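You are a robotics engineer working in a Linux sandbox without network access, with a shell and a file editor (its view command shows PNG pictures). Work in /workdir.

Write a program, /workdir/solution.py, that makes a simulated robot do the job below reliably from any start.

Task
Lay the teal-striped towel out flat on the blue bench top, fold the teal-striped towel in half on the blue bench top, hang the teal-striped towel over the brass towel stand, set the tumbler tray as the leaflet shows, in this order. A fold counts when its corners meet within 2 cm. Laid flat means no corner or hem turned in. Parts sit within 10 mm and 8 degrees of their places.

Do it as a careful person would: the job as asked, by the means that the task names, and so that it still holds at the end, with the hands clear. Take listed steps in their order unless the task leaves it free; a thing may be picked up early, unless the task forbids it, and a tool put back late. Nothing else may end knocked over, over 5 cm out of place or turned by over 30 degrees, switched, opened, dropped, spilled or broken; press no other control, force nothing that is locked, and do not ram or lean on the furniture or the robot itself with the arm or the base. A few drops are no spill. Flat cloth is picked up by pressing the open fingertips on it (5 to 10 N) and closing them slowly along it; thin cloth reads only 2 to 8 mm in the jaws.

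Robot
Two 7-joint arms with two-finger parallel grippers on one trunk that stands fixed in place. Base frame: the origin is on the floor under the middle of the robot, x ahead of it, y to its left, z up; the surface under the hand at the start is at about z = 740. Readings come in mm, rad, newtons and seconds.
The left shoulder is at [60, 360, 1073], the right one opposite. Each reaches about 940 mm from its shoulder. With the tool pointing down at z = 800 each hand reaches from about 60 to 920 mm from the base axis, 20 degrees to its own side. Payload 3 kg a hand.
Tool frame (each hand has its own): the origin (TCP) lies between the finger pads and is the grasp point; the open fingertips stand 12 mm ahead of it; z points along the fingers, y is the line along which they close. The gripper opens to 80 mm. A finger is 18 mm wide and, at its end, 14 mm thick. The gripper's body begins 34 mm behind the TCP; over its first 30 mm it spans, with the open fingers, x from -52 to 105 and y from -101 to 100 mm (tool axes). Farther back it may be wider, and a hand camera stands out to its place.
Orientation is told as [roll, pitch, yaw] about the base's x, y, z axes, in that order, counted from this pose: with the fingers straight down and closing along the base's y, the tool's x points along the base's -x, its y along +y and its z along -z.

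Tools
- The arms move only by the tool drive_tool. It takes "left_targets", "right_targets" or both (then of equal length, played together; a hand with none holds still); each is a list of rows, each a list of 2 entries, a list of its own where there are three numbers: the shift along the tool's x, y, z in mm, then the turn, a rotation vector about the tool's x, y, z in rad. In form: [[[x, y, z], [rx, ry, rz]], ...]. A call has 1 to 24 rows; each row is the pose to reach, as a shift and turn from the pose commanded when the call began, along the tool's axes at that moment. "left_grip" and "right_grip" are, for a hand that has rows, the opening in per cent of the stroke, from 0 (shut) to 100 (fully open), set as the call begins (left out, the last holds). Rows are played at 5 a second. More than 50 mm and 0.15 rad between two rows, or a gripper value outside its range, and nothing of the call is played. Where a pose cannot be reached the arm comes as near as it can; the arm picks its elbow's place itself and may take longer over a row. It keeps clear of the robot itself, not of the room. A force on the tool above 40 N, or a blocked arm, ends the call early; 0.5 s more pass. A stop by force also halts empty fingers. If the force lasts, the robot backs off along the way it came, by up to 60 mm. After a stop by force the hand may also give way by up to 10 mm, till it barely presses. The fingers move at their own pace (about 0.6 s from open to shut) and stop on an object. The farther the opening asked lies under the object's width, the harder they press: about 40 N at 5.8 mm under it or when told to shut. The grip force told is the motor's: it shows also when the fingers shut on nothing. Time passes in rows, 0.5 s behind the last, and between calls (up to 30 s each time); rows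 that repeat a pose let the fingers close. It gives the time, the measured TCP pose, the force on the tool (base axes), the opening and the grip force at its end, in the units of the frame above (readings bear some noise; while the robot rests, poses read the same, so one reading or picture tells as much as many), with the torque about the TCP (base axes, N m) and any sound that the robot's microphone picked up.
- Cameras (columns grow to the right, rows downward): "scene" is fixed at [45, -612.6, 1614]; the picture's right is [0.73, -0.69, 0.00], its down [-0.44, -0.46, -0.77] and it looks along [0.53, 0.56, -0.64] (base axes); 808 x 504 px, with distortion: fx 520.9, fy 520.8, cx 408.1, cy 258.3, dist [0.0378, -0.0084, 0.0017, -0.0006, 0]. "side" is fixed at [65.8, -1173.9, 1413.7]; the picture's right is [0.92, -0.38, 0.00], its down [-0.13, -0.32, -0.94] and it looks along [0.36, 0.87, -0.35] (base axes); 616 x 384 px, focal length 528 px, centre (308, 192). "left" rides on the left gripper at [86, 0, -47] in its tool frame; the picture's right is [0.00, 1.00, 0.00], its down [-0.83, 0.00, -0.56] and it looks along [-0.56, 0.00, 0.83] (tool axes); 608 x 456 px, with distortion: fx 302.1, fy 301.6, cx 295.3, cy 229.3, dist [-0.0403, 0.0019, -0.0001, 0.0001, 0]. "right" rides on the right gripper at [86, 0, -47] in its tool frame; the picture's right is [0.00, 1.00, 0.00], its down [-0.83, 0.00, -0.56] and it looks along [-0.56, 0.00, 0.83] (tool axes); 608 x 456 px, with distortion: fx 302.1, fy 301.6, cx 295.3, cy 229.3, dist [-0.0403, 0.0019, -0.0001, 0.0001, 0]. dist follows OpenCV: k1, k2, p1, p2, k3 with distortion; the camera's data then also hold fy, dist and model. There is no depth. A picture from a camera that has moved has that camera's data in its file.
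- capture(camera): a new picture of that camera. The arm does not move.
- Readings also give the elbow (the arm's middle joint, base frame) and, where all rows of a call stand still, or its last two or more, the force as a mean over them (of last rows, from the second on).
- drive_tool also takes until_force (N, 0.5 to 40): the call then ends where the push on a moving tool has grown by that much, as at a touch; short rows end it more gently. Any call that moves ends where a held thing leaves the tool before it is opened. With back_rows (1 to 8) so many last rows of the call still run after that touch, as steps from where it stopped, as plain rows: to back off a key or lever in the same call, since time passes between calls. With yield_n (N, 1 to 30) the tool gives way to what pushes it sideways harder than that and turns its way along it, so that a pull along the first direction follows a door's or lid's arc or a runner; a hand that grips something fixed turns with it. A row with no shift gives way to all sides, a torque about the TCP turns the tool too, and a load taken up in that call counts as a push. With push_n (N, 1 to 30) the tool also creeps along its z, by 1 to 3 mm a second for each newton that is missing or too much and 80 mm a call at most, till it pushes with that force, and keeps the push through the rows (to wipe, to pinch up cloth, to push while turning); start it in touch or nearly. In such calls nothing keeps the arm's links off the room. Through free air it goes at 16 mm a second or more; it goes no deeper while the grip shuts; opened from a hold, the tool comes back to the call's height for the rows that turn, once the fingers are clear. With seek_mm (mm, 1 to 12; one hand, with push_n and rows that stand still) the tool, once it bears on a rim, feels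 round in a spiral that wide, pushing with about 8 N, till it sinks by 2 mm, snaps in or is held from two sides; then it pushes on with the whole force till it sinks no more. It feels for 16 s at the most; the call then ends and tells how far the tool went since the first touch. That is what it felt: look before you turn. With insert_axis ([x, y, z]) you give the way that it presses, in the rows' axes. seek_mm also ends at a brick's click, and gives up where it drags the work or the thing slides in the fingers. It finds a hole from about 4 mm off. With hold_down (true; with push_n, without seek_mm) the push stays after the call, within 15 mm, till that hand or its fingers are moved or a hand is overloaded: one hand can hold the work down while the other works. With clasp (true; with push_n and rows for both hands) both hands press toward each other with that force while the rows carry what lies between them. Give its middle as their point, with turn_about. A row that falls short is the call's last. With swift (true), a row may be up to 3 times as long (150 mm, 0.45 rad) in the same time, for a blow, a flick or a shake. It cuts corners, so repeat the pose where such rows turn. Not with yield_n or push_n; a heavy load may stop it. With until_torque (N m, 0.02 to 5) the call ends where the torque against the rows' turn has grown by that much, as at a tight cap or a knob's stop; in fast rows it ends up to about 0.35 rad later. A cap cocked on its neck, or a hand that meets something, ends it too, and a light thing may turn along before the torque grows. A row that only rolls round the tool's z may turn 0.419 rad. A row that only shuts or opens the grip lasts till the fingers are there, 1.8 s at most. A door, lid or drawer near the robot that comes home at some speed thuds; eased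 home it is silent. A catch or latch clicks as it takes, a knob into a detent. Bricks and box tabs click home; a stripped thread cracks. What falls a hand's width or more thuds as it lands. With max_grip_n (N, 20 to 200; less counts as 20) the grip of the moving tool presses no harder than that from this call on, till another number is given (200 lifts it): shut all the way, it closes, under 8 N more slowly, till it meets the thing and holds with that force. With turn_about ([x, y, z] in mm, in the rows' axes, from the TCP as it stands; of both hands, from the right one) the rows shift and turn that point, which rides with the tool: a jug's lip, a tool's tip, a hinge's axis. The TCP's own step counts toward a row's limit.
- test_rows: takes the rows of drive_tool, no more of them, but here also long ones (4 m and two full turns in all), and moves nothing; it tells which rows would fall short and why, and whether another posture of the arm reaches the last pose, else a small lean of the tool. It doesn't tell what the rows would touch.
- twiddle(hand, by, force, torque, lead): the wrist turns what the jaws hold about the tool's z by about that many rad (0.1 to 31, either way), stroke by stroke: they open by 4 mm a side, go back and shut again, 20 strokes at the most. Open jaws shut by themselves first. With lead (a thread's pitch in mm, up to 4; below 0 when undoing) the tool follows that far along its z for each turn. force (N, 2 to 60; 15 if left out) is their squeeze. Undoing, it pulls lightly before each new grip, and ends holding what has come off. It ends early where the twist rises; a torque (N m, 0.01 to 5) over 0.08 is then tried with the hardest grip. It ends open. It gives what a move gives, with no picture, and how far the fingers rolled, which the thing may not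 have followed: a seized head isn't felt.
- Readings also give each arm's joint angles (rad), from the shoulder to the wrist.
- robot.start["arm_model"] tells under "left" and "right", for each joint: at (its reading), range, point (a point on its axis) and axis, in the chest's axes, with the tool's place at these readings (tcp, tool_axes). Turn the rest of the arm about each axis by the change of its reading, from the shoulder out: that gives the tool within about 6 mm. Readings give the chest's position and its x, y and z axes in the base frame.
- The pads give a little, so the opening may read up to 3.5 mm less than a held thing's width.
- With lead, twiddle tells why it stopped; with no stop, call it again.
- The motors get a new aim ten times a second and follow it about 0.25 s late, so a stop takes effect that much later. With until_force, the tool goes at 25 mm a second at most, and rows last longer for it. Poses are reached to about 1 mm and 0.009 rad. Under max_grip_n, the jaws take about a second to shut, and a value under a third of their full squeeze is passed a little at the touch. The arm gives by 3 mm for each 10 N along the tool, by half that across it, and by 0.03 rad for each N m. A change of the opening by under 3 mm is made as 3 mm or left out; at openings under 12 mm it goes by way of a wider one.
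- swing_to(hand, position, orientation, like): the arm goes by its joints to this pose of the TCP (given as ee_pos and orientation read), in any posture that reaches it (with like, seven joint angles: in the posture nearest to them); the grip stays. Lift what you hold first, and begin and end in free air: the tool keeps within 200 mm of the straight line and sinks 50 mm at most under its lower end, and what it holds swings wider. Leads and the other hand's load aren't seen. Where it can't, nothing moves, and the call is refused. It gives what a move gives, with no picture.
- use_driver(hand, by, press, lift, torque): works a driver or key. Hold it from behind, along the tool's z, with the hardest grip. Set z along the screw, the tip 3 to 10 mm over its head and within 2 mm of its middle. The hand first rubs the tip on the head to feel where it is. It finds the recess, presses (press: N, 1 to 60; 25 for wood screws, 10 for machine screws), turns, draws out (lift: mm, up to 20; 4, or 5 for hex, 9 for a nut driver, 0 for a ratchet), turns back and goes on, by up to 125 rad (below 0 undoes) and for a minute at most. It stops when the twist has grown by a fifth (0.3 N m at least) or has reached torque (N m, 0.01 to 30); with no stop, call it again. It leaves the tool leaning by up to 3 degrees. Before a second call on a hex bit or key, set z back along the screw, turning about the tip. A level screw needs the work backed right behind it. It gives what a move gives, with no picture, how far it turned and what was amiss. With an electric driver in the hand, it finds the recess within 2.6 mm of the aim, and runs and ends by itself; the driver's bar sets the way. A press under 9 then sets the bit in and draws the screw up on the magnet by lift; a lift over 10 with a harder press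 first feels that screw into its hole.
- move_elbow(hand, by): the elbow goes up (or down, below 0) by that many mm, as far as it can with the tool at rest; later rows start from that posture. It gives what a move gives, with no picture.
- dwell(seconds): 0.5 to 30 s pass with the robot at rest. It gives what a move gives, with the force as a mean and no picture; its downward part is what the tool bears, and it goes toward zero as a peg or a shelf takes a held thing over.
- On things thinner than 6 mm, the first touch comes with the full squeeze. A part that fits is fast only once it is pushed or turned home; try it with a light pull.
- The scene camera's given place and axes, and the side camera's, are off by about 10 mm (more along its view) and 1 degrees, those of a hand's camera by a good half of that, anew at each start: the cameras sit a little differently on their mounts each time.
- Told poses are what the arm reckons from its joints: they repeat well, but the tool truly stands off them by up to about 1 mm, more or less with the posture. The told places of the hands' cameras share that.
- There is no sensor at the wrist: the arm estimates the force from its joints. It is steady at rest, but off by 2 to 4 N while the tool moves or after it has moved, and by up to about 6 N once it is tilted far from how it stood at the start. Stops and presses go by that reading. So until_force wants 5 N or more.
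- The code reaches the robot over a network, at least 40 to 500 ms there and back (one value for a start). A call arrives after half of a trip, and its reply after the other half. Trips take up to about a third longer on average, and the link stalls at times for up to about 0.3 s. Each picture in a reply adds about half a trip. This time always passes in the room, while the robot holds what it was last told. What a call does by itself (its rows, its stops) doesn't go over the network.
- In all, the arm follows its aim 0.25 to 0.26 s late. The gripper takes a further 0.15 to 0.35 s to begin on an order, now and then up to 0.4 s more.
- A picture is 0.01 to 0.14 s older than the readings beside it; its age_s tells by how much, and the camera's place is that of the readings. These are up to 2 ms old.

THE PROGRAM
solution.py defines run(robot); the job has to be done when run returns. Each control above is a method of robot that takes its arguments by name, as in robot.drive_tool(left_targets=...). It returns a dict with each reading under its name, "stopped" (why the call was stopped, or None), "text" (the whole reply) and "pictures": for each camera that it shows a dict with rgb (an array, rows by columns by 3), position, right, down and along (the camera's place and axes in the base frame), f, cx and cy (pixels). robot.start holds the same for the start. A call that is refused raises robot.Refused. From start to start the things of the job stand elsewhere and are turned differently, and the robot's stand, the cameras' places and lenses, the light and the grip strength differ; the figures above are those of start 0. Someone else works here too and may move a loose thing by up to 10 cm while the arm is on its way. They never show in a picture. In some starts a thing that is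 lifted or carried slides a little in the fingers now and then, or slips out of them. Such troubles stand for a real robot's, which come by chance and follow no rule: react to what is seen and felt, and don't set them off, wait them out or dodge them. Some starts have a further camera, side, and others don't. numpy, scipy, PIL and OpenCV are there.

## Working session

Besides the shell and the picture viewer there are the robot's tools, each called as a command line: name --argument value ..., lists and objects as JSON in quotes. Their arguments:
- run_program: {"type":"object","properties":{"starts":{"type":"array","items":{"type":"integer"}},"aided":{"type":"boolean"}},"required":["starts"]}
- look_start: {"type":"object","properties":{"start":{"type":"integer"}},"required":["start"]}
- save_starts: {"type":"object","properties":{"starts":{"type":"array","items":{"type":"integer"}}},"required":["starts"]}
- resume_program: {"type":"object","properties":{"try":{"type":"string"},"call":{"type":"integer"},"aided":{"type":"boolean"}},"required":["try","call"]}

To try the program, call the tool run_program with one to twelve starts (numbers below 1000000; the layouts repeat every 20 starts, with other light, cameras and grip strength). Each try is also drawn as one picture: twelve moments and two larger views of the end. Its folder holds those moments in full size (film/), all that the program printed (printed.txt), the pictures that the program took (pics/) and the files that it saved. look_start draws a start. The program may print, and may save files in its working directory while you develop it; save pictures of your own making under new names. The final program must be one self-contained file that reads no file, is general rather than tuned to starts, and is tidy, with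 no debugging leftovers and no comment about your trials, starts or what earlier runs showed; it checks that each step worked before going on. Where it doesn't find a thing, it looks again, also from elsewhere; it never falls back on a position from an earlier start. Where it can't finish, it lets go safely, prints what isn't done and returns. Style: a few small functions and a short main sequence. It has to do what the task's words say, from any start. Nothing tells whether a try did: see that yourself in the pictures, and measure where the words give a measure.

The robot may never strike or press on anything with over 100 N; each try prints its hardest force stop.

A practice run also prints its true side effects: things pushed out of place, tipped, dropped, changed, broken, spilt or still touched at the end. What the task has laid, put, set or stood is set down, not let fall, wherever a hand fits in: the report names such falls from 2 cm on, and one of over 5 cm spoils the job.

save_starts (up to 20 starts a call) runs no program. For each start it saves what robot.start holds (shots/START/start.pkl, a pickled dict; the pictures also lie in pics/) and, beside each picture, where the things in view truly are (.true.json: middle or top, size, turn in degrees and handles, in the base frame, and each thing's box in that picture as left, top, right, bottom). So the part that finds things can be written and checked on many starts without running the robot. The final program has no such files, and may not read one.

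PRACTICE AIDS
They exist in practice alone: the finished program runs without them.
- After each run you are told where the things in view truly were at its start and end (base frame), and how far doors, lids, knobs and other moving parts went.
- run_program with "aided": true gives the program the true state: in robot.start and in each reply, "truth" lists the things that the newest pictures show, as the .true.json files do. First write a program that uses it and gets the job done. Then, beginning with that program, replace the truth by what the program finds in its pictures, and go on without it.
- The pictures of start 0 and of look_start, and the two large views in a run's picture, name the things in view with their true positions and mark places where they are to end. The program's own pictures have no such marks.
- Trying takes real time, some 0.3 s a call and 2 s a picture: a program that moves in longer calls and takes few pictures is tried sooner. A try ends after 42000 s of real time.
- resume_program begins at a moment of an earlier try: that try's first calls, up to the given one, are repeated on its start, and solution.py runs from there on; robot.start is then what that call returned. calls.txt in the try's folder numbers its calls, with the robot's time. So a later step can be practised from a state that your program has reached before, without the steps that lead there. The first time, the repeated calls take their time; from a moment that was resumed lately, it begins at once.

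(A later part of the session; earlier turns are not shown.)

View /workdir/tmp/s.png

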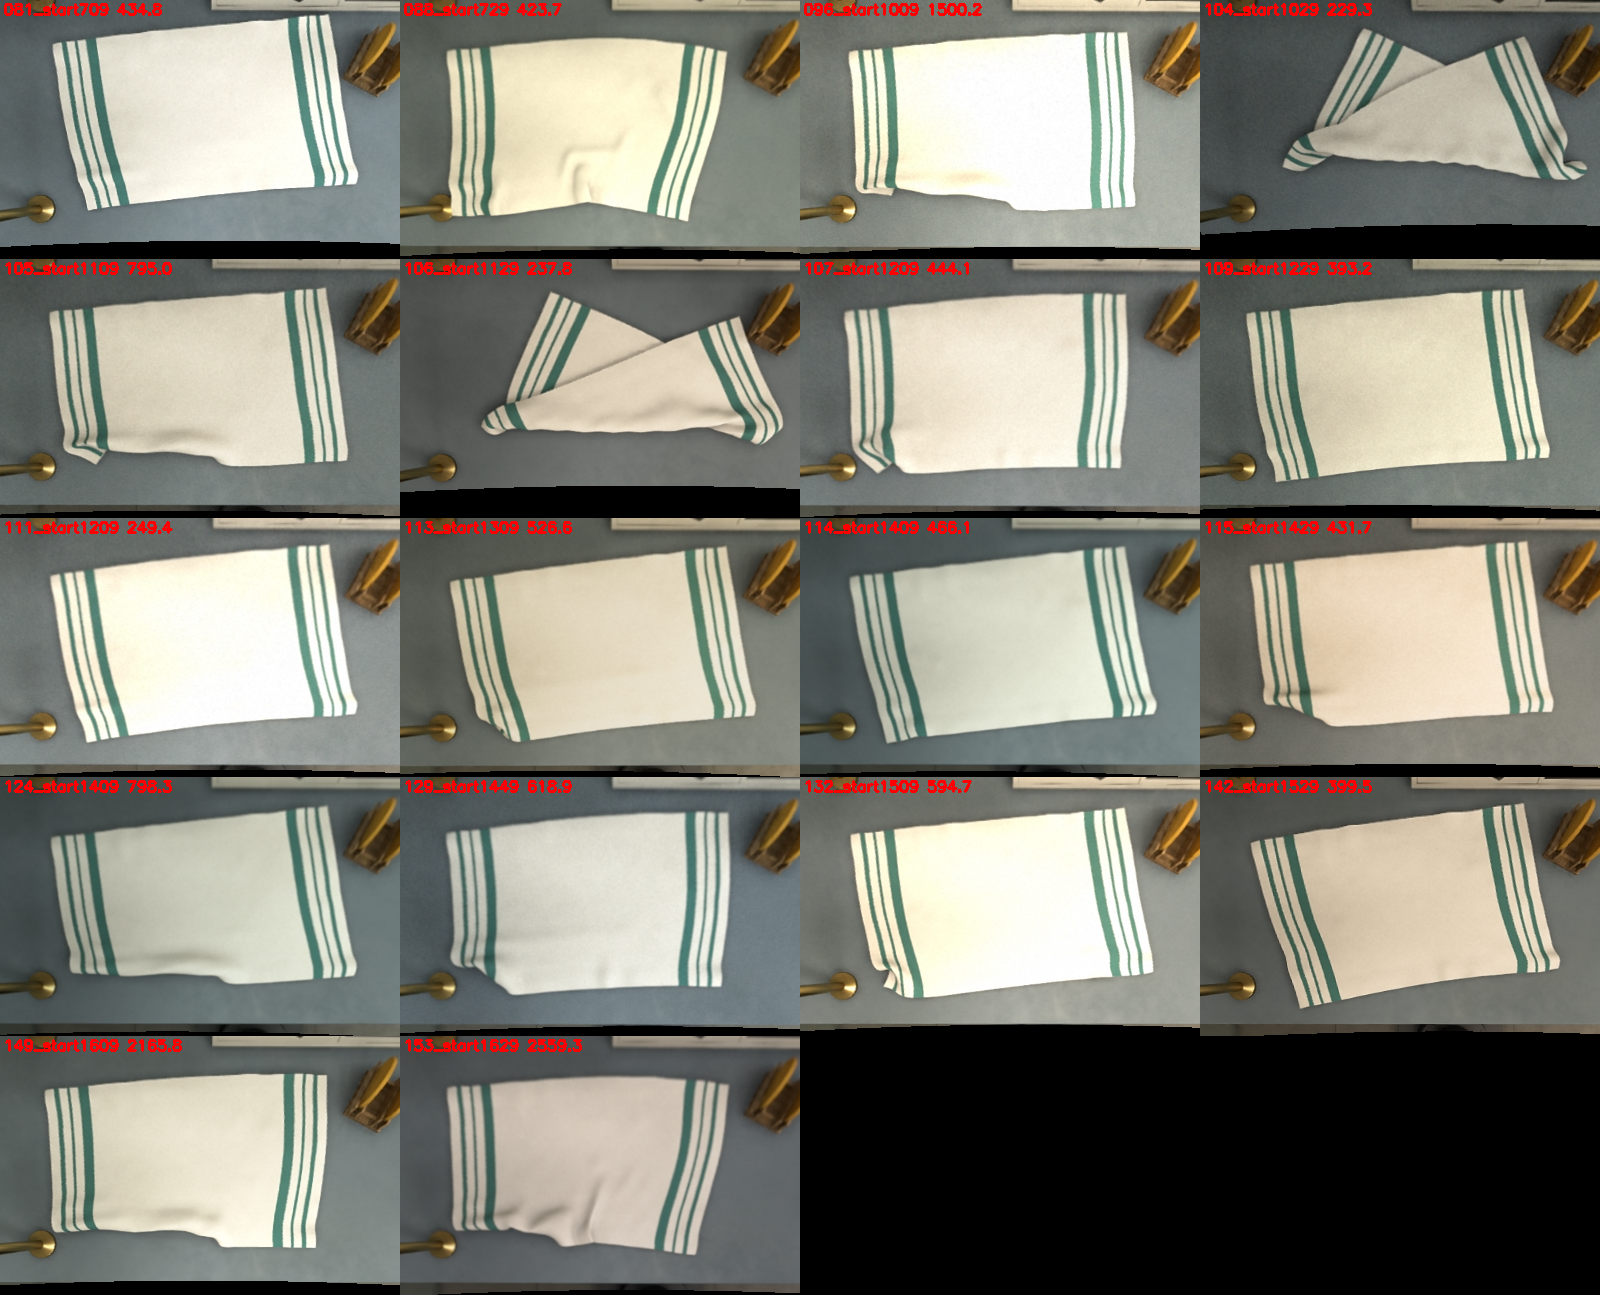

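```bash
cd /workdir && cmp solution.py solution_cand_18.py && echo same && wc -l solution.py && timeout 500 python3 tmp/chk.py '153_*'
```

```text
same
1832 solution.py
153_start1612 flat: short 5 blunt 5 folds 5 corner gaps [5. 8.] [-3. -4. -6. -5.]
153_start1613 flat: short 4 blunt 7 folds 1 corner gaps [ 6. 10.] [-5. -1. -4. -9.]
153_start1614 flat: short 5 blunt 6 folds 1 corner gaps [ 6. 12.] [ -4.  -4.  -8. -10.]
153_start1615 flat: short 2 blunt 8 folds 1 corner gaps [3. 7.] [-1. -2. -6. -2.]
153_start1616 flat: short 9 blunt 4 folds 1 corner gaps [ 8. 12.] [ -8.  -2. -12.   1.]
153_start1617 flat: short 3 blunt 6 folds 1 corner gaps [6. 3.] [-5. -2. -0. -3.]
153_start1618 flat: short 2 blunt 5 folds 1 corner gaps [ 6. 11.] [-6. -0. -9. -5.]
153_start1619 flat: short 7 blunt 6 folds 1 corner gaps [ 9. 13.] [ -9.  -0. -13.  -1.]
153_start1620 flat: short 2 blunt 4 folds 1 corner gaps [ 8. 13.] [ -7.  -2. -13.  -4.]
153_start1621 flat: short 3 blunt 9 folds 1 corner gaps [ 4. 12.] [ -3.  -3. -12.   3.]
153_start1625 flat: short 5 blunt 7 folds 1 corner gaps [2. 8.] [-2. -0. -6. -5.]
153_start1629 no pair
```

```bash
cd /workdir && cat tmp/chk.py | head -80; ls | head -60; grep -n "open(\|pickle\|imwrite\|\.save(\|truth" solution.py | head
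```

```text
# chk.py pattern : flat and folded state of runs without a log -> tmp/s.png (flat), tmp/s2.png (fold)
exec(open('/workdir/tmp/rv.py').read())
flat_ims,fold_ims=[],[]
for r in sorted(glob.glob(f'/workdir/runs/{sys.argv[1]}')):
    run=os.path.basename(r); d=st(run)
    fs=[f for f in sorted(glob.glob(r+'/pics/*t.png'),key=lambda f:int(os.path.basename(f).split('_')[0])) if not os.path.basename(f).startswith('000')][8:]
    info=[(int(os.path.basename(f).split('_')[0]),f[:-4].split('_')[-1],pose_of(pic(f))) for f in fs]
    pairs=[i for i in range(len(info)-1) if info[i][1]=='left' and info[i+1][1]=='right' and info[i+1][0]<=info[i][0]+3 and abs(info[i][2][2]-860)<25 and abs(info[i+1][2][2]-860)<25]
    if not pairs: print(run,'no pair'); continue
    i=pairs[-1]
    over=[k for k in range(len(info)) if info[k][1]=='left' and info[k][2][2]>1000 and info[k][2][5]>-40]
    tw=np.array([max(d['front']+190,380),d['places']['stand'][1]-310,0])
    for k in [k for k in over if k<i][::-1]:
        if info[k][2][2]<1115: continue
        v=view(run,info[k][0],0)
        places,fits=map(np.array,zip(*(find_corner(v,corner_model,c,tw) for c in CORNERS)))
        short=np.linalg.norm(slack(places[:,:2]),axis=2).max()
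        blunt=max(bluntness(v,p,side_of(c)) for p,c in zip(places,CORNERS)); break
    im,_=ortho(v,places[:,:2].mean(0),200,310,1.25); cv2.putText(im,'%s %d'%(run[-4:],info[k][0]),(5,18),0,.6,(0,0,255),2); flat_ims.append(im)
    L,R=info[i][2],info[i+1][2]; hem=np.array([*((L[:2]+R[:2])/2-[115,0]),0])
    lower=hem_corners([view(run,info[i][0],4),view(run,info[i+1][0],4)],corner_model,hem,60,.5)
    v=view(run,info[[k for k in over if k>i][0]][0],0)
    upper=None
    for k2 in [k for k in over if k>i][:4]:
        v=view(run,info[k2][0],0)
        try: upper=hem_corners([v,v],upper_model,hem_place(lower),120,.4); break
        except Setback: print('   no hem in',info[k2][0])
    if upper is None: continue
    err=np.linalg.norm(spots_of(upper)-spots_of(lower),axis=1)
    im,_=ortho(v,put([[110,0,0]],hem_place(lower))[0],160,200,0.8); cv2.putText(im,run[-4:],(5,18),0,.6,(0,0,255),2); fold_ims.append(im)
    print(run,'flat: short %.0f blunt %.0f'%(short,blunt),'folds',len(pairs),'corner gaps',err.round(),(spots_of(upper)-spots_of(lower)).ravel().round())
tile(flat_ims,3); tile(fold_ims,3,'/workdir/tmp/s2.png')
base.py
f.sh
lg.sh
lib0.py
make.sh
montage.py
pics
runs
sheet.py
shots
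solution.py
solution_cand_15.py
solution_cand_16.py
solution_cand_17.py
solution_cand_18.py
solution_final_107.py
src
src_ctx10
src_ctx11
src_ctx12
src_ctx13
src_ctx14
src_ctx15
src_ctx16
src_ctx17
src_ctx18
src_ctx4
src_ctx5
src_ctx6
src_ctx7
src_ctx8
src_ctx9
start0
t1.py
tmp
```

View /workdir/tmp/s.png

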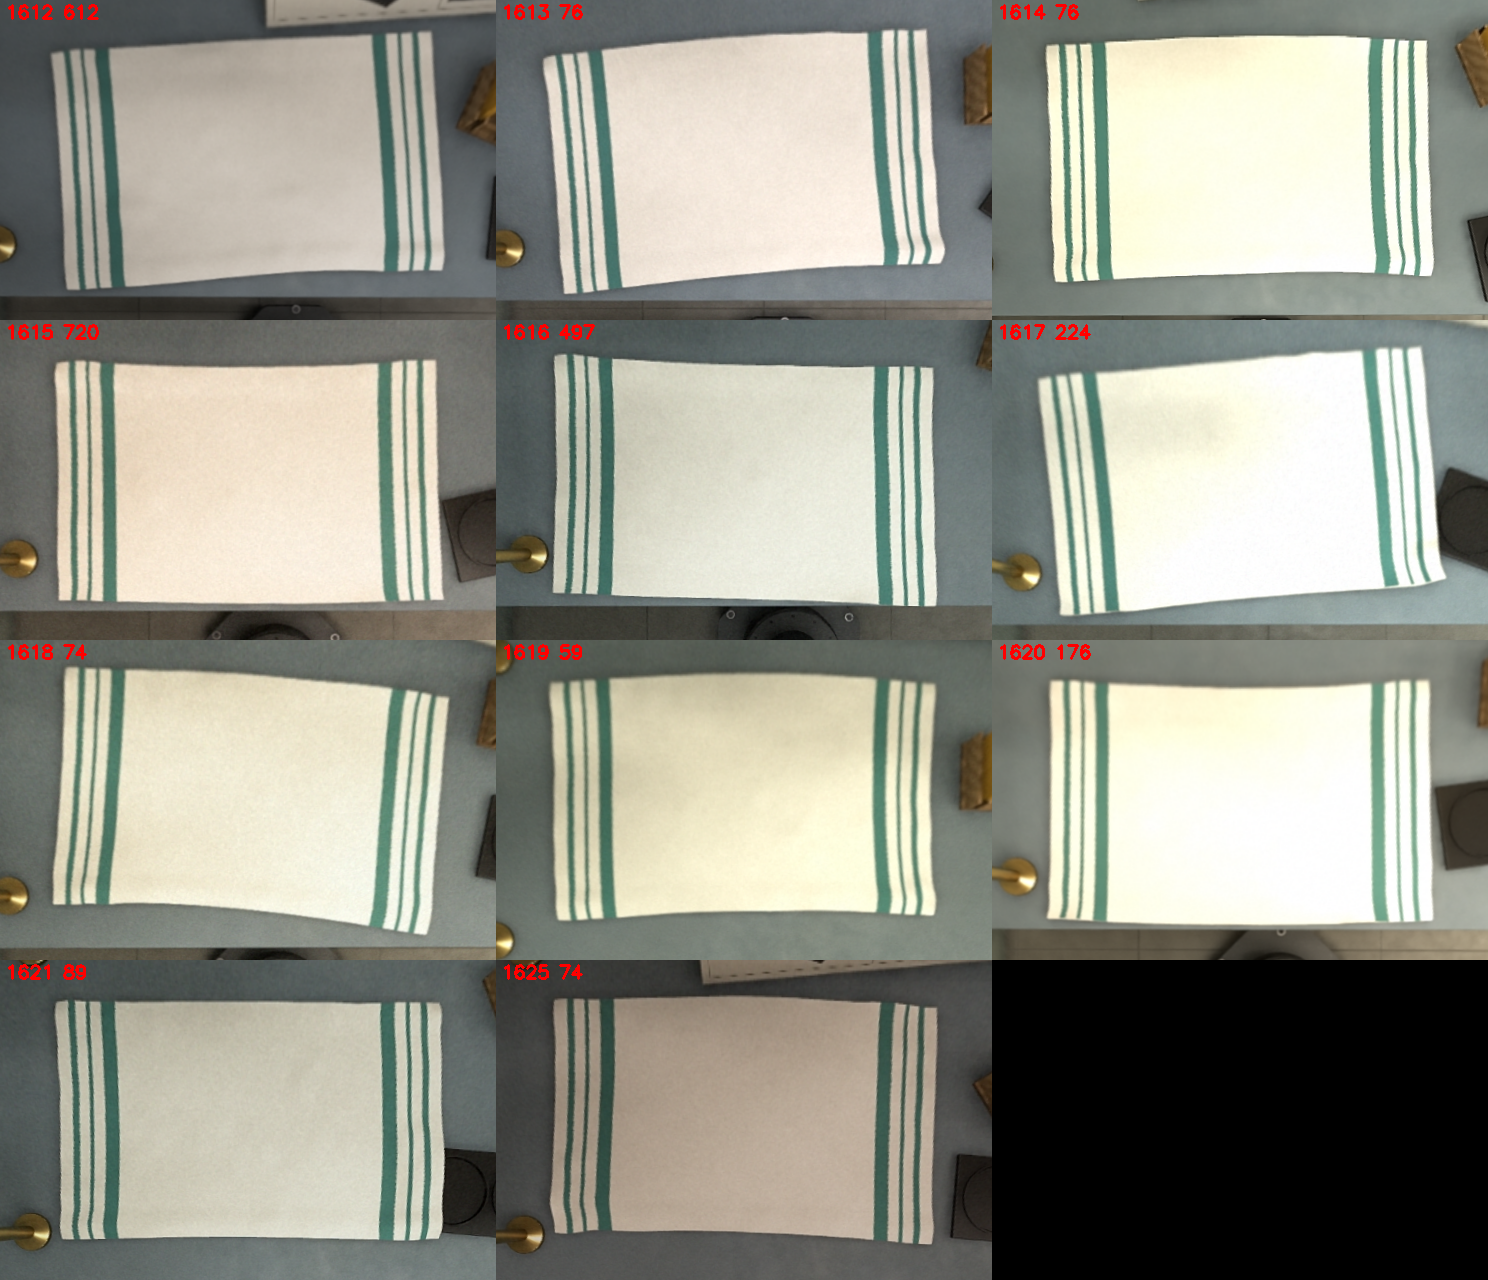

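View /workdir/tmp/s2.png

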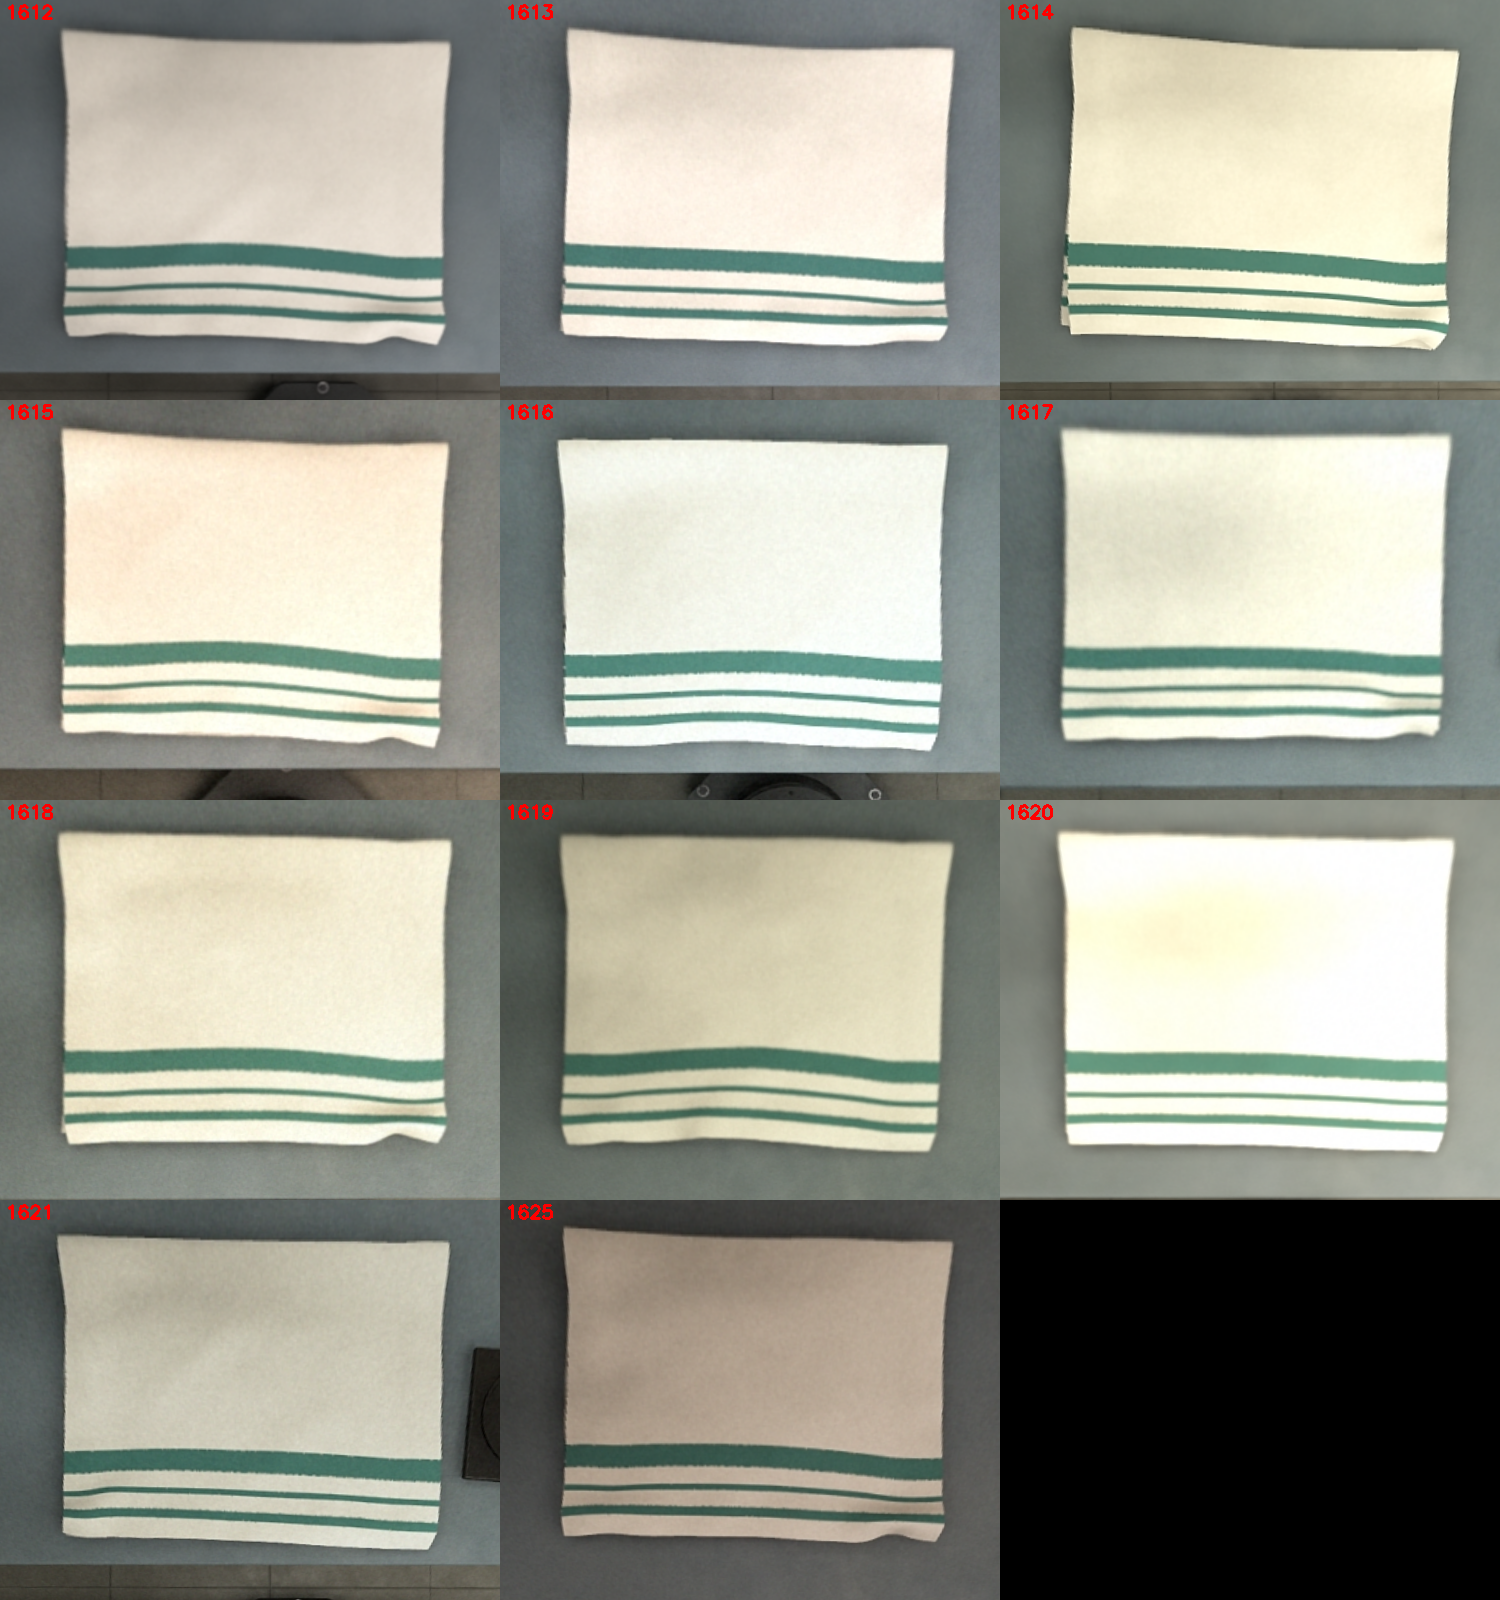

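```bash
cd /workdir && for r in runs/153_*; do echo "== $r"; ls $r | tr '\n' ' '; echo; cat $r/printed.txt | head -8; done; cat tmp/ov.py; cat tmp/pt.py
```

```text
== runs/153_start1612
calls.txt film film.png pics printed.txt solution.py survey.pkl 
The job is done.
== runs/153_start1613
calls.txt film film.png pics printed.txt solution.py survey.pkl 
The job is done.
== runs/153_start1614
calls.txt film film.png pics printed.txt solution.py survey.pkl 
The job is done.
== runs/153_start1615
calls.txt film film.png pics printed.txt solution.py survey.pkl 
The job is done.
== runs/153_start1616
calls.txt film film.png pics printed.txt solution.py survey.pkl 
The job is done.
== runs/153_start1617
calls.txt film film.png pics printed.txt solution.py survey.pkl 
The job is done.
== runs/153_start1618
calls.txt film film.png pics printed.txt solution.py survey.pkl 
The job is done.
== runs/153_start1619
calls.txt film film.png pics printed.txt solution.py survey.pkl 
The job is done.
== runs/153_start1620
calls.txt film film.png pics printed.txt solution.py survey.pkl 
The job is done.
== runs/153_start1621
calls.txt film film.png pics printed.txt solution.py survey.pkl 
The job is done.
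== runs/153_start1625
calls.txt film film.png pics printed.txt solution.py survey.pkl 
The job is done.
== runs/153_start1629
calls.txt film film.png pics printed.txt solution.py survey.pkl 
Not done: lay the towel flat, fold it and hang it; set the tumbler tray (there is no room to park).
exec(open('/workdir/tmp/rv.py').read())
run=sys.argv[1]; d=st(run)
fs=[f for f in sorted(glob.glob(f'/workdir/runs/{run}/pics/*t.png'),key=lambda f:int(os.path.basename(f).split('_')[0])) if not os.path.basename(f).startswith('000')]
calls=[l.split() for l in open(f'/workdir/runs/{run}/calls.txt')]
ts=[float(c[1]) for c in calls if c[3]=='capture']; dw=[float(c[1]) for c in calls if c[3]=='dwell']
print(len(fs),len(ts),dw); ims=[]; last=0
for f,t in list(zip(fs,ts))[8:]:
    p=pose_of(pic(f))
    if 'left' in f and p[2]>1000 and p[5]>-40:
        n=int(os.path.basename(f).split('_')[0])
        im,_=ortho(view(run,n,0),[d['front']+200,d['places']['stand'][1]-290],240,360,3.2)
        k=sum(last<x<=t for x in dw); last=t
        cv2.putText(im,'%d%s'%(t,'!'*k),(3,14),0,.5,(0,0,255),2); ims.append(im)
tile(ims,7)
# pt.py scale cols run:t,t,t  -> pictures nearest these times (t+ = next one)
exec(open('/workdir/tmp/rv.py').read())
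sc,cols=float(sys.argv[1]),int(sys.argv[2]); ims=[]
for a in sys.argv[3:]:
    r,ts=a.split(':')
    for t in ts.split(','):
        fs=sorted((f for f in glob.glob(f'/workdir/runs/{r}/pics/*.png')),key=lambda f:int(os.path.basename(f).split('_')[0]))
        n=at(r,float(t.rstrip('+-'))); i=[int(os.path.basename(f).split('_')[0]) for f in fs].index(n)+t.count('+')-t.count('-')
        im=cv2.resize(cv2.imread(fs[i]),(608,456)); cv2.putText(im,r[-4:]+':'+t+' '+os.path.basename(fs[i])[:-4],(5,22),0,.7,(0,0,255),2); ims.append(cv2.resize(im,None,fx=sc,fy=sc,interpolation=cv2.INTER_AREA))
tile(ims,cols)
```

```bash
cd /workdir && head -5 runs/153_start1614/calls.txt; for s in 1612 1613 1614 1615 1616 1617 1618 1619 1620 1621 1625 1629; do echo "== $s $(wc -l < runs/153_start$s/calls.txt) calls; last: $(tail -1 runs/153_start$s/calls.txt | cut -c1-60)"; grep -n "dwell" runs/153_start$s/calls.txt | cut -c1-100 | tr '\n' ';'; echo; grep -i "left the\|slip\|stop\|thud" runs/153_start$s/calls.txt | cut -c1-200 | head -12; done
```

```text
1 0.2 s capture
2 0.5 s capture
3 2.4 s drive_tool
4 2.6 s capture
5 3.0 s capture
== 1612 800 calls; last: 800 1351.0 s capture
138:138 247.4 s dwell;151:151 272.9 s dwell;157:157 279.7 s dwell;158:158 282.4 s dwell;267:267 461.4 s dwell;344:344 597.3 s dwell;
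== 1613 288 calls; last: 288 410.8 s capture

== 1614 299 calls; last: 299 454.1 s capture
214:214 336.2 s dwell;
== 1615 876 calls; last: 876 1329.6 s capture
52:52 80.2 s dwell;124:124 203.1 s dwell;275:275 432.3 s dwell;432:432 691.7 s dwell;
== 1616 690 calls; last: 690 1025.3 s capture
50:50 72.4 s dwell;231:231 376.2 s dwell;262:262 428.6 s dwell;293:293 481.3 s dwell;
== 1617 411 calls; last: 411 677.8 s capture
104:104 167.0 s dwell;154:154 272.7 s dwell;
== 1618 294 calls; last: 294 395.7 s capture
213:213 296.9 s dwell;
== 1619 298 calls; last: 298 441.3 s capture
231:231 358.5 s dwell;
== 1620 371 calls; last: 371 526.9 s capture

== 1621 315 calls; last: 315 458.6 s capture
230:230 337.6 s dwell;
== 1625 280 calls; last: 280 396.8 s capture

== 1629 1545 calls; last: 1545 2559.3 s drive_tool
115:115 195.4 s dwell;357:357 625.7 s dwell;591:591 1018.0 s dwell;630:630 1069.4 s dwell;757:757 1319.1 s dwell;765:765 1334.4 s dwell;890:890 1559.8 s dwell;1037:1037 1841.4 s dwell;1190:1190 2135.2 s dwell;1307:1307 2345.9 s dwell;1321:1321 2358.3 s dwell;1326:1326 2366.3 s dwell;1339:1339 2377.3 s dwell;1352:1352 2388.5 s dwell;1365:1365 2399.0 s dwell;1378:1378 2409.4 s dwell;1391:1391 2420.1 s dwell;1396:1396 2427.5 s dwell;1409:1409 2438.0 s dwell;1422:1422 2448.4 s dwell;1435:1435 2458.8 s dwell;1448:1448 2469.3 s dwell;1461:1461 2479.8 s dwell;1466:1466 2487.3 s dwell;1479:1479 2497.8 s dwell;1492:1492 2508.2 s dwell;1505:1505 2518.6 s dwell;1518:1518 2529.2 s dwell;1531:1531 2539.7 s dwell;1536:1536 2547.1 s dwell;1541:1541 2554.6 s dwell;
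```

```bash
cd /workdir && grep -n "dwell" solution.py; tail -90 solution.py
```

```text
1767:    cell.state.update(cell.robot.dwell(seconds=2))  # fingers that have lost their hold shut meanwhile
    if apart(place, spot) < 6:
        cell.note(colour, place)
        return True
    pick_up(cell, colour, hand_pose(place, pose[2], pose[5], pitch), 50)
    set_down(cell, [hand_pose(spot, MAT_TOP + GLASS_GRIP, yaw, pitch) for yaw in YAWS], 72)
    return open_and_rise(cell, 72)


# -------------------------------------------------------------------- the job

def put_back(cell):
    """After a setback: set down what the right hand still holds, if possible where it stood,
    or note where it fell."""
    if cell.width("right") > 2:
        with suppress(Setback):
            return set_down(cell, [cell.taken_at], 72)
    pose = cell.pose("right")
    cell.note(cell.load, pose[[0, 1, 5]])
    cell.load = None
    if cell.width("right") > 2:
        cell.move({"right": [shifted(pose, dz=BENCH - pose[2])]}, step=5, until_force=6)


def let_go(cell):
    cell.state.update(cell.robot.dwell(seconds=2))  # fingers that have lost their hold shut meanwhile
    with suppress(Setback):
        put_back(cell) if cell.load else lay_down(cell)
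    for hand in HANDS:
        if cell.pose(hand)[2] < HOVER - 40 or hand in cell.pinching:
            with suppress(Setback):
                open_and_rise(cell, min(cell.width(hand) + 22, 80), hand)
    cell.pinching.clear()
    if apart(*cell.poses()) < 200:         # either arm may be in the other's way
        for hand in HANDS:
            cell.unwind(hand)


def persist(cell, step, *args, tries=10, setbacks=5):
    """Repeat a step until it tells that its work is done."""
    reason, most = "it kept coming out wrong", cell.setbacks + setbacks
    for _ in range(tries):
        try:
            if step(cell, *args):
                return
        except (Setback, cell.robot.Refused) as setback:
            reason, cell.setbacks = setback, cell.setbacks + 1
            let_go(cell)
            if cell.setbacks >= most:
                break
    raise Setback(reason)


def towel_steps(cell):
    """If a later step spoils the towel's shape, all three begin anew."""
    cell.lower_corners = None
    persist(cell, flat_step, tries=20)
    persist(cell, fold_step, setbacks=3)
    persist(cell, hang_step, tries=5, setbacks=3)
    return True


def set_tray(cell):
    """A mat in each ring, the green glass on the left one and the brown glass on the right."""
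    for side, filled in ((-1, []), (1, [-1])):
        cell.touch_ups = 0
        persist(cell, mat_step, side, filled, tries=14, setbacks=7)
    cell.bodies["rack"] = put(rack_shape(()), cell.places["rack"])
    with suppress(Setback):                # the brown glass may have to make room first
        persist(cell, glass_step, "green", 1)
    persist(cell, glass_step, "brown", -1)
    persist(cell, glass_step, "green", 1)


def run(robot):
    cell = Cell(robot)
    to_do = ["lay the towel flat, fold it and hang it", "set the tumbler tray"]
    try:
        persist(cell, survey)
        persist(cell, towel_steps, tries=5, setbacks=40)
        to_do.pop(0)
        cell.park("left")
        set_tray(cell)
        to_do.pop(0)
        if not hangs(cell):
            to_do.append("hang the towel")
            raise Setback("it has slid off the rail")
        print("The job is done.")
    except Setback as reason:
        let_go(cell)
        print("Not done: %s (%s)." % ("; ".join(to_do), reason))
```

```bash
cd /workdir && cmp solution.py solution_cand_18.py && cmp solution.py runs/153_start1614/solution.py && echo same; for a in 1614:214 1618:213 1619:231 1621:230; do s=${a%:*}; n=${a#*:}; echo "== $s"; sed -n "$((n-7)),$((n+7))p" runs/153_start$s/calls.txt | cut -c1-120 | tr '\n' ';'; echo; done; python3 tmp/pt.py 0.55 5 153_start1614:336--,336-,336,336+,336++ 153_start1618:297--,297-,297,297+,297++ 153_start1619:358--,358-,358,358+,358++ 153_start1621:337--,337-,337,337+,337++
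```

```text
same
== 1614
207 322.1 s test_rows;208 323.7 s drive_tool;209 324.0 s test_rows;210 324.2 s capture;211 326.2 s drive_tool;212 329.8 s drive_tool;213 333.5 s drive_tool;214 336.2 s dwell;215 337.8 s drive_tool;216 339.3 s drive_tool;217 339.6 s test_rows;218 343.2 s drive_tool;219 343.4 s capture;220 344.0 s test_rows;221 346.1 s drive_tool;
== 1618
206 286.0 s drive_tool;207 286.1 s test_rows;208 286.1 s capture;209 287.3 s drive_tool;210 290.7 s drive_tool;211 293.0 s drive_tool;212 294.4 s drive_tool;213 296.9 s dwell;214 298.5 s drive_tool;215 300.1 s drive_tool;216 300.2 s test_rows;217 304.4 s drive_tool;218 304.4 s capture;219 304.8 s test_rows;220 306.2 s drive_tool;
== 1619
224 346.9 s drive_tool;225 347.1 s test_rows;226 347.3 s capture;227 348.6 s drive_tool;228 352.1 s drive_tool;229 354.2 s drive_tool;230 355.8 s drive_tool;231 358.5 s dwell;232 360.2 s drive_tool;233 361.7 s drive_tool;234 362.0 s test_rows;235 365.9 s drive_tool;236 366.1 s capture;237 366.7 s test_rows;238 369.4 s drive_tool;
== 1621
223 325.5 s drive_tool;224 325.7 s test_rows;225 325.9 s capture;226 327.1 s drive_tool;227 330.5 s drive_tool;228 333.3 s drive_tool;229 334.9 s drive_tool;230 337.6 s dwell;231 339.2 s drive_tool;232 340.9 s drive_tool;233 341.1 s test_rows;234 345.1 s drive_tool;235 345.3 s capture;236 345.9 s test_rows;237 348.1 s drive_tool;
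```

View /workdir/tmp/s.png

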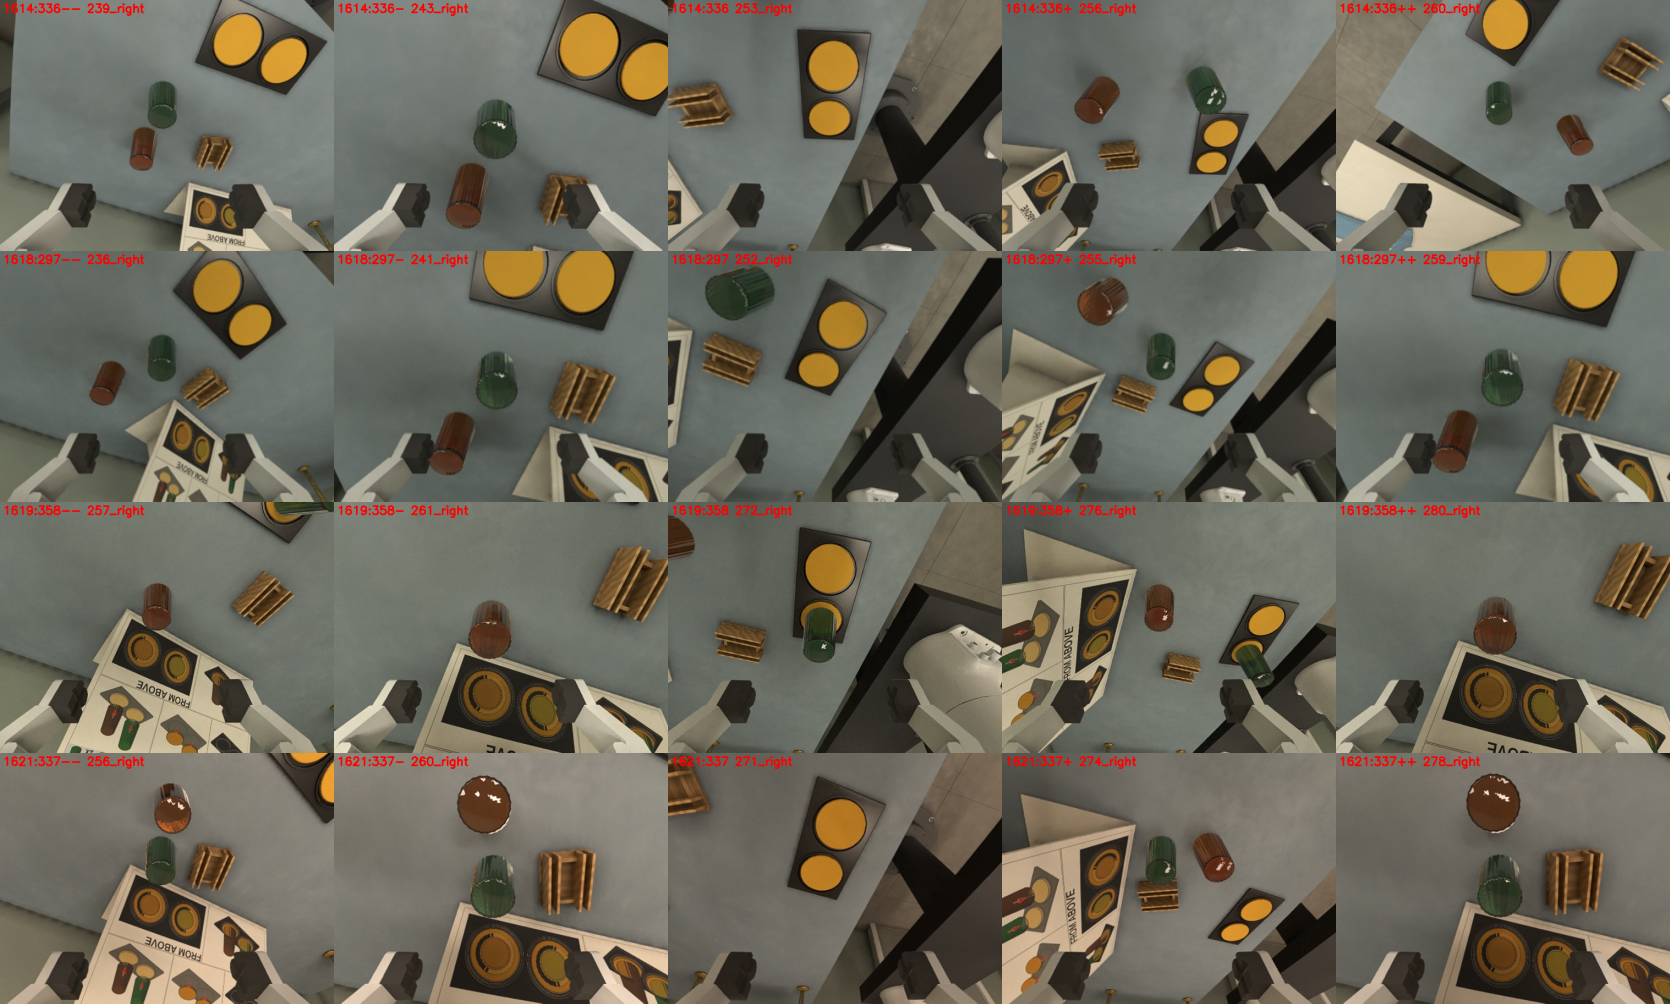

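```bash
cd /workdir; grep -n "def pick_up" -A28 solution.py; grep -n "raise Setback" solution.py | cut -c1-140 | head -50
```

```text
1560:def pick_up(cell, name, pose, width, rise=50):
1561-    cell.move({"right": [shifted(pose, dz=40)]})
1562-    if cell.move({"right": [pose]}, step=3, until_force=8):
1563-        cell.move({"right": [shifted(cell.pose("right"), dz=1.5)]})
1564-    cell.grip("right", 0, max_grip_n=30)
1565-    if abs(cell.width("right") - width) > 4:
1566-        raise Setback("the fingers missed the " + name)
1567-    cell.load, cell.taken_at = name, pose
1568-    cell.bodies.pop(name, None)
1569-    cell.move({"right": [shifted(pose, dz=rise)]}, step=20)
1570-
1571-
1572-def set_down(cell, poses, opening):
1573-    """Carry the load to the first of the poses that has room, and lower it until it touches."""
1574-    name = cell.load
1575-    ways = [[shifted(pose, dz=45), pose] for pose in poses]
1576-    pose = cell.go("right", ways, opening, "set the %s down" % name, ["tray"], 10)[-1]
1577-    cell.move({"right": [shifted(pose, dz=20)]}, step=15)
1578-    if not cell.move({"right": [shifted(pose, dz=-20)]}, step=3, until_force=5):
1579-        raise Setback("the %s did not touch down" % name)
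1580-    cell.note(name, pose[[0, 1, 5]])
1581-    cell.load = None
1582-
1583-
1584-def open_and_rise(cell, opening, hand="right"):
1585-    cell.grip(hand, opening)
1586-    pose = backed_off(cell.pose(hand), 40)
1587-    cell.move({hand: [pose, shifted(pose, dz=40)]}, step=20)
1588-
436:        raise Setback("the leaflet was not found")
583:                raise Setback(stopped)
742:            raise Setback("the %s was not found" % name)
818:        raise Setback("the towel slipped out of the fingers")
857:        raise Setback("the towel is not where it was seen")
896:    raise Setback("the fingers did not catch the towel")
921:    raise Setback("there is no room to pinch the towel")
1060:            raise Setback("the towel's second corner does not show")
1072:        raise Setback("no corner of the towel shows")
1092:        raise Setback("the hands hold too short a piece of the towel")
1136:    raise Setback("no end of the towel could be taken")
1145:        raise Setback("the towel's end does not show")
1305:        raise Setback("the towel's hem was not found")
1383:    raise Setback("a corner of the hem stays turned in")
1551:    raise Setback("the %s was not found" % name)
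1566:        raise Setback("the fingers missed the " + name)
1579:        raise Setback("the %s did not touch down" % name)
1611:    raise Setback("the rack shows no mat")
1742:        raise Setback("the %s glass has been moved" % colour)
1792:    raise Setback(reason)
1828:            raise Setback("it has slid off the rail")
```

```bash
cd /workdir && for s in 1612 1615 1616 1617; do timeout 120 python3 tmp/ov.py 153_start$s && cp tmp/s.png tmp/ov_$s.png; done; python3 - <<'E'
import cv2,numpy as np
ims=[cv2.imread(f'/workdir/tmp/ov_{s}.png') for s in (1612,1615,1616,1617)]
w=max(i.shape[1] for i in ims)
out=np.vstack([np.pad(i,((0,14),(0,w-i.shape[1]),(0,0)),constant_values=255) for i in ims])
k=min(1,2000/out.shape[0]); print(out.shape,k)
cv2.imwrite('/workdir/tmp/ov_all.png',cv2.resize(out,None,fx=k,fy=k,interpolation=cv2.INTER_AREA))
E
```

```text
114 114 [247.4, 272.9, 279.7, 282.4, 461.4, 597.3]
109 109 [80.2, 203.1, 432.3, 691.7]
97 97 [72.4, 376.2, 428.6, 481.3]
58 58 [167.0, 272.7]
(2006, 1575, 3) 0.9970089730807578
```

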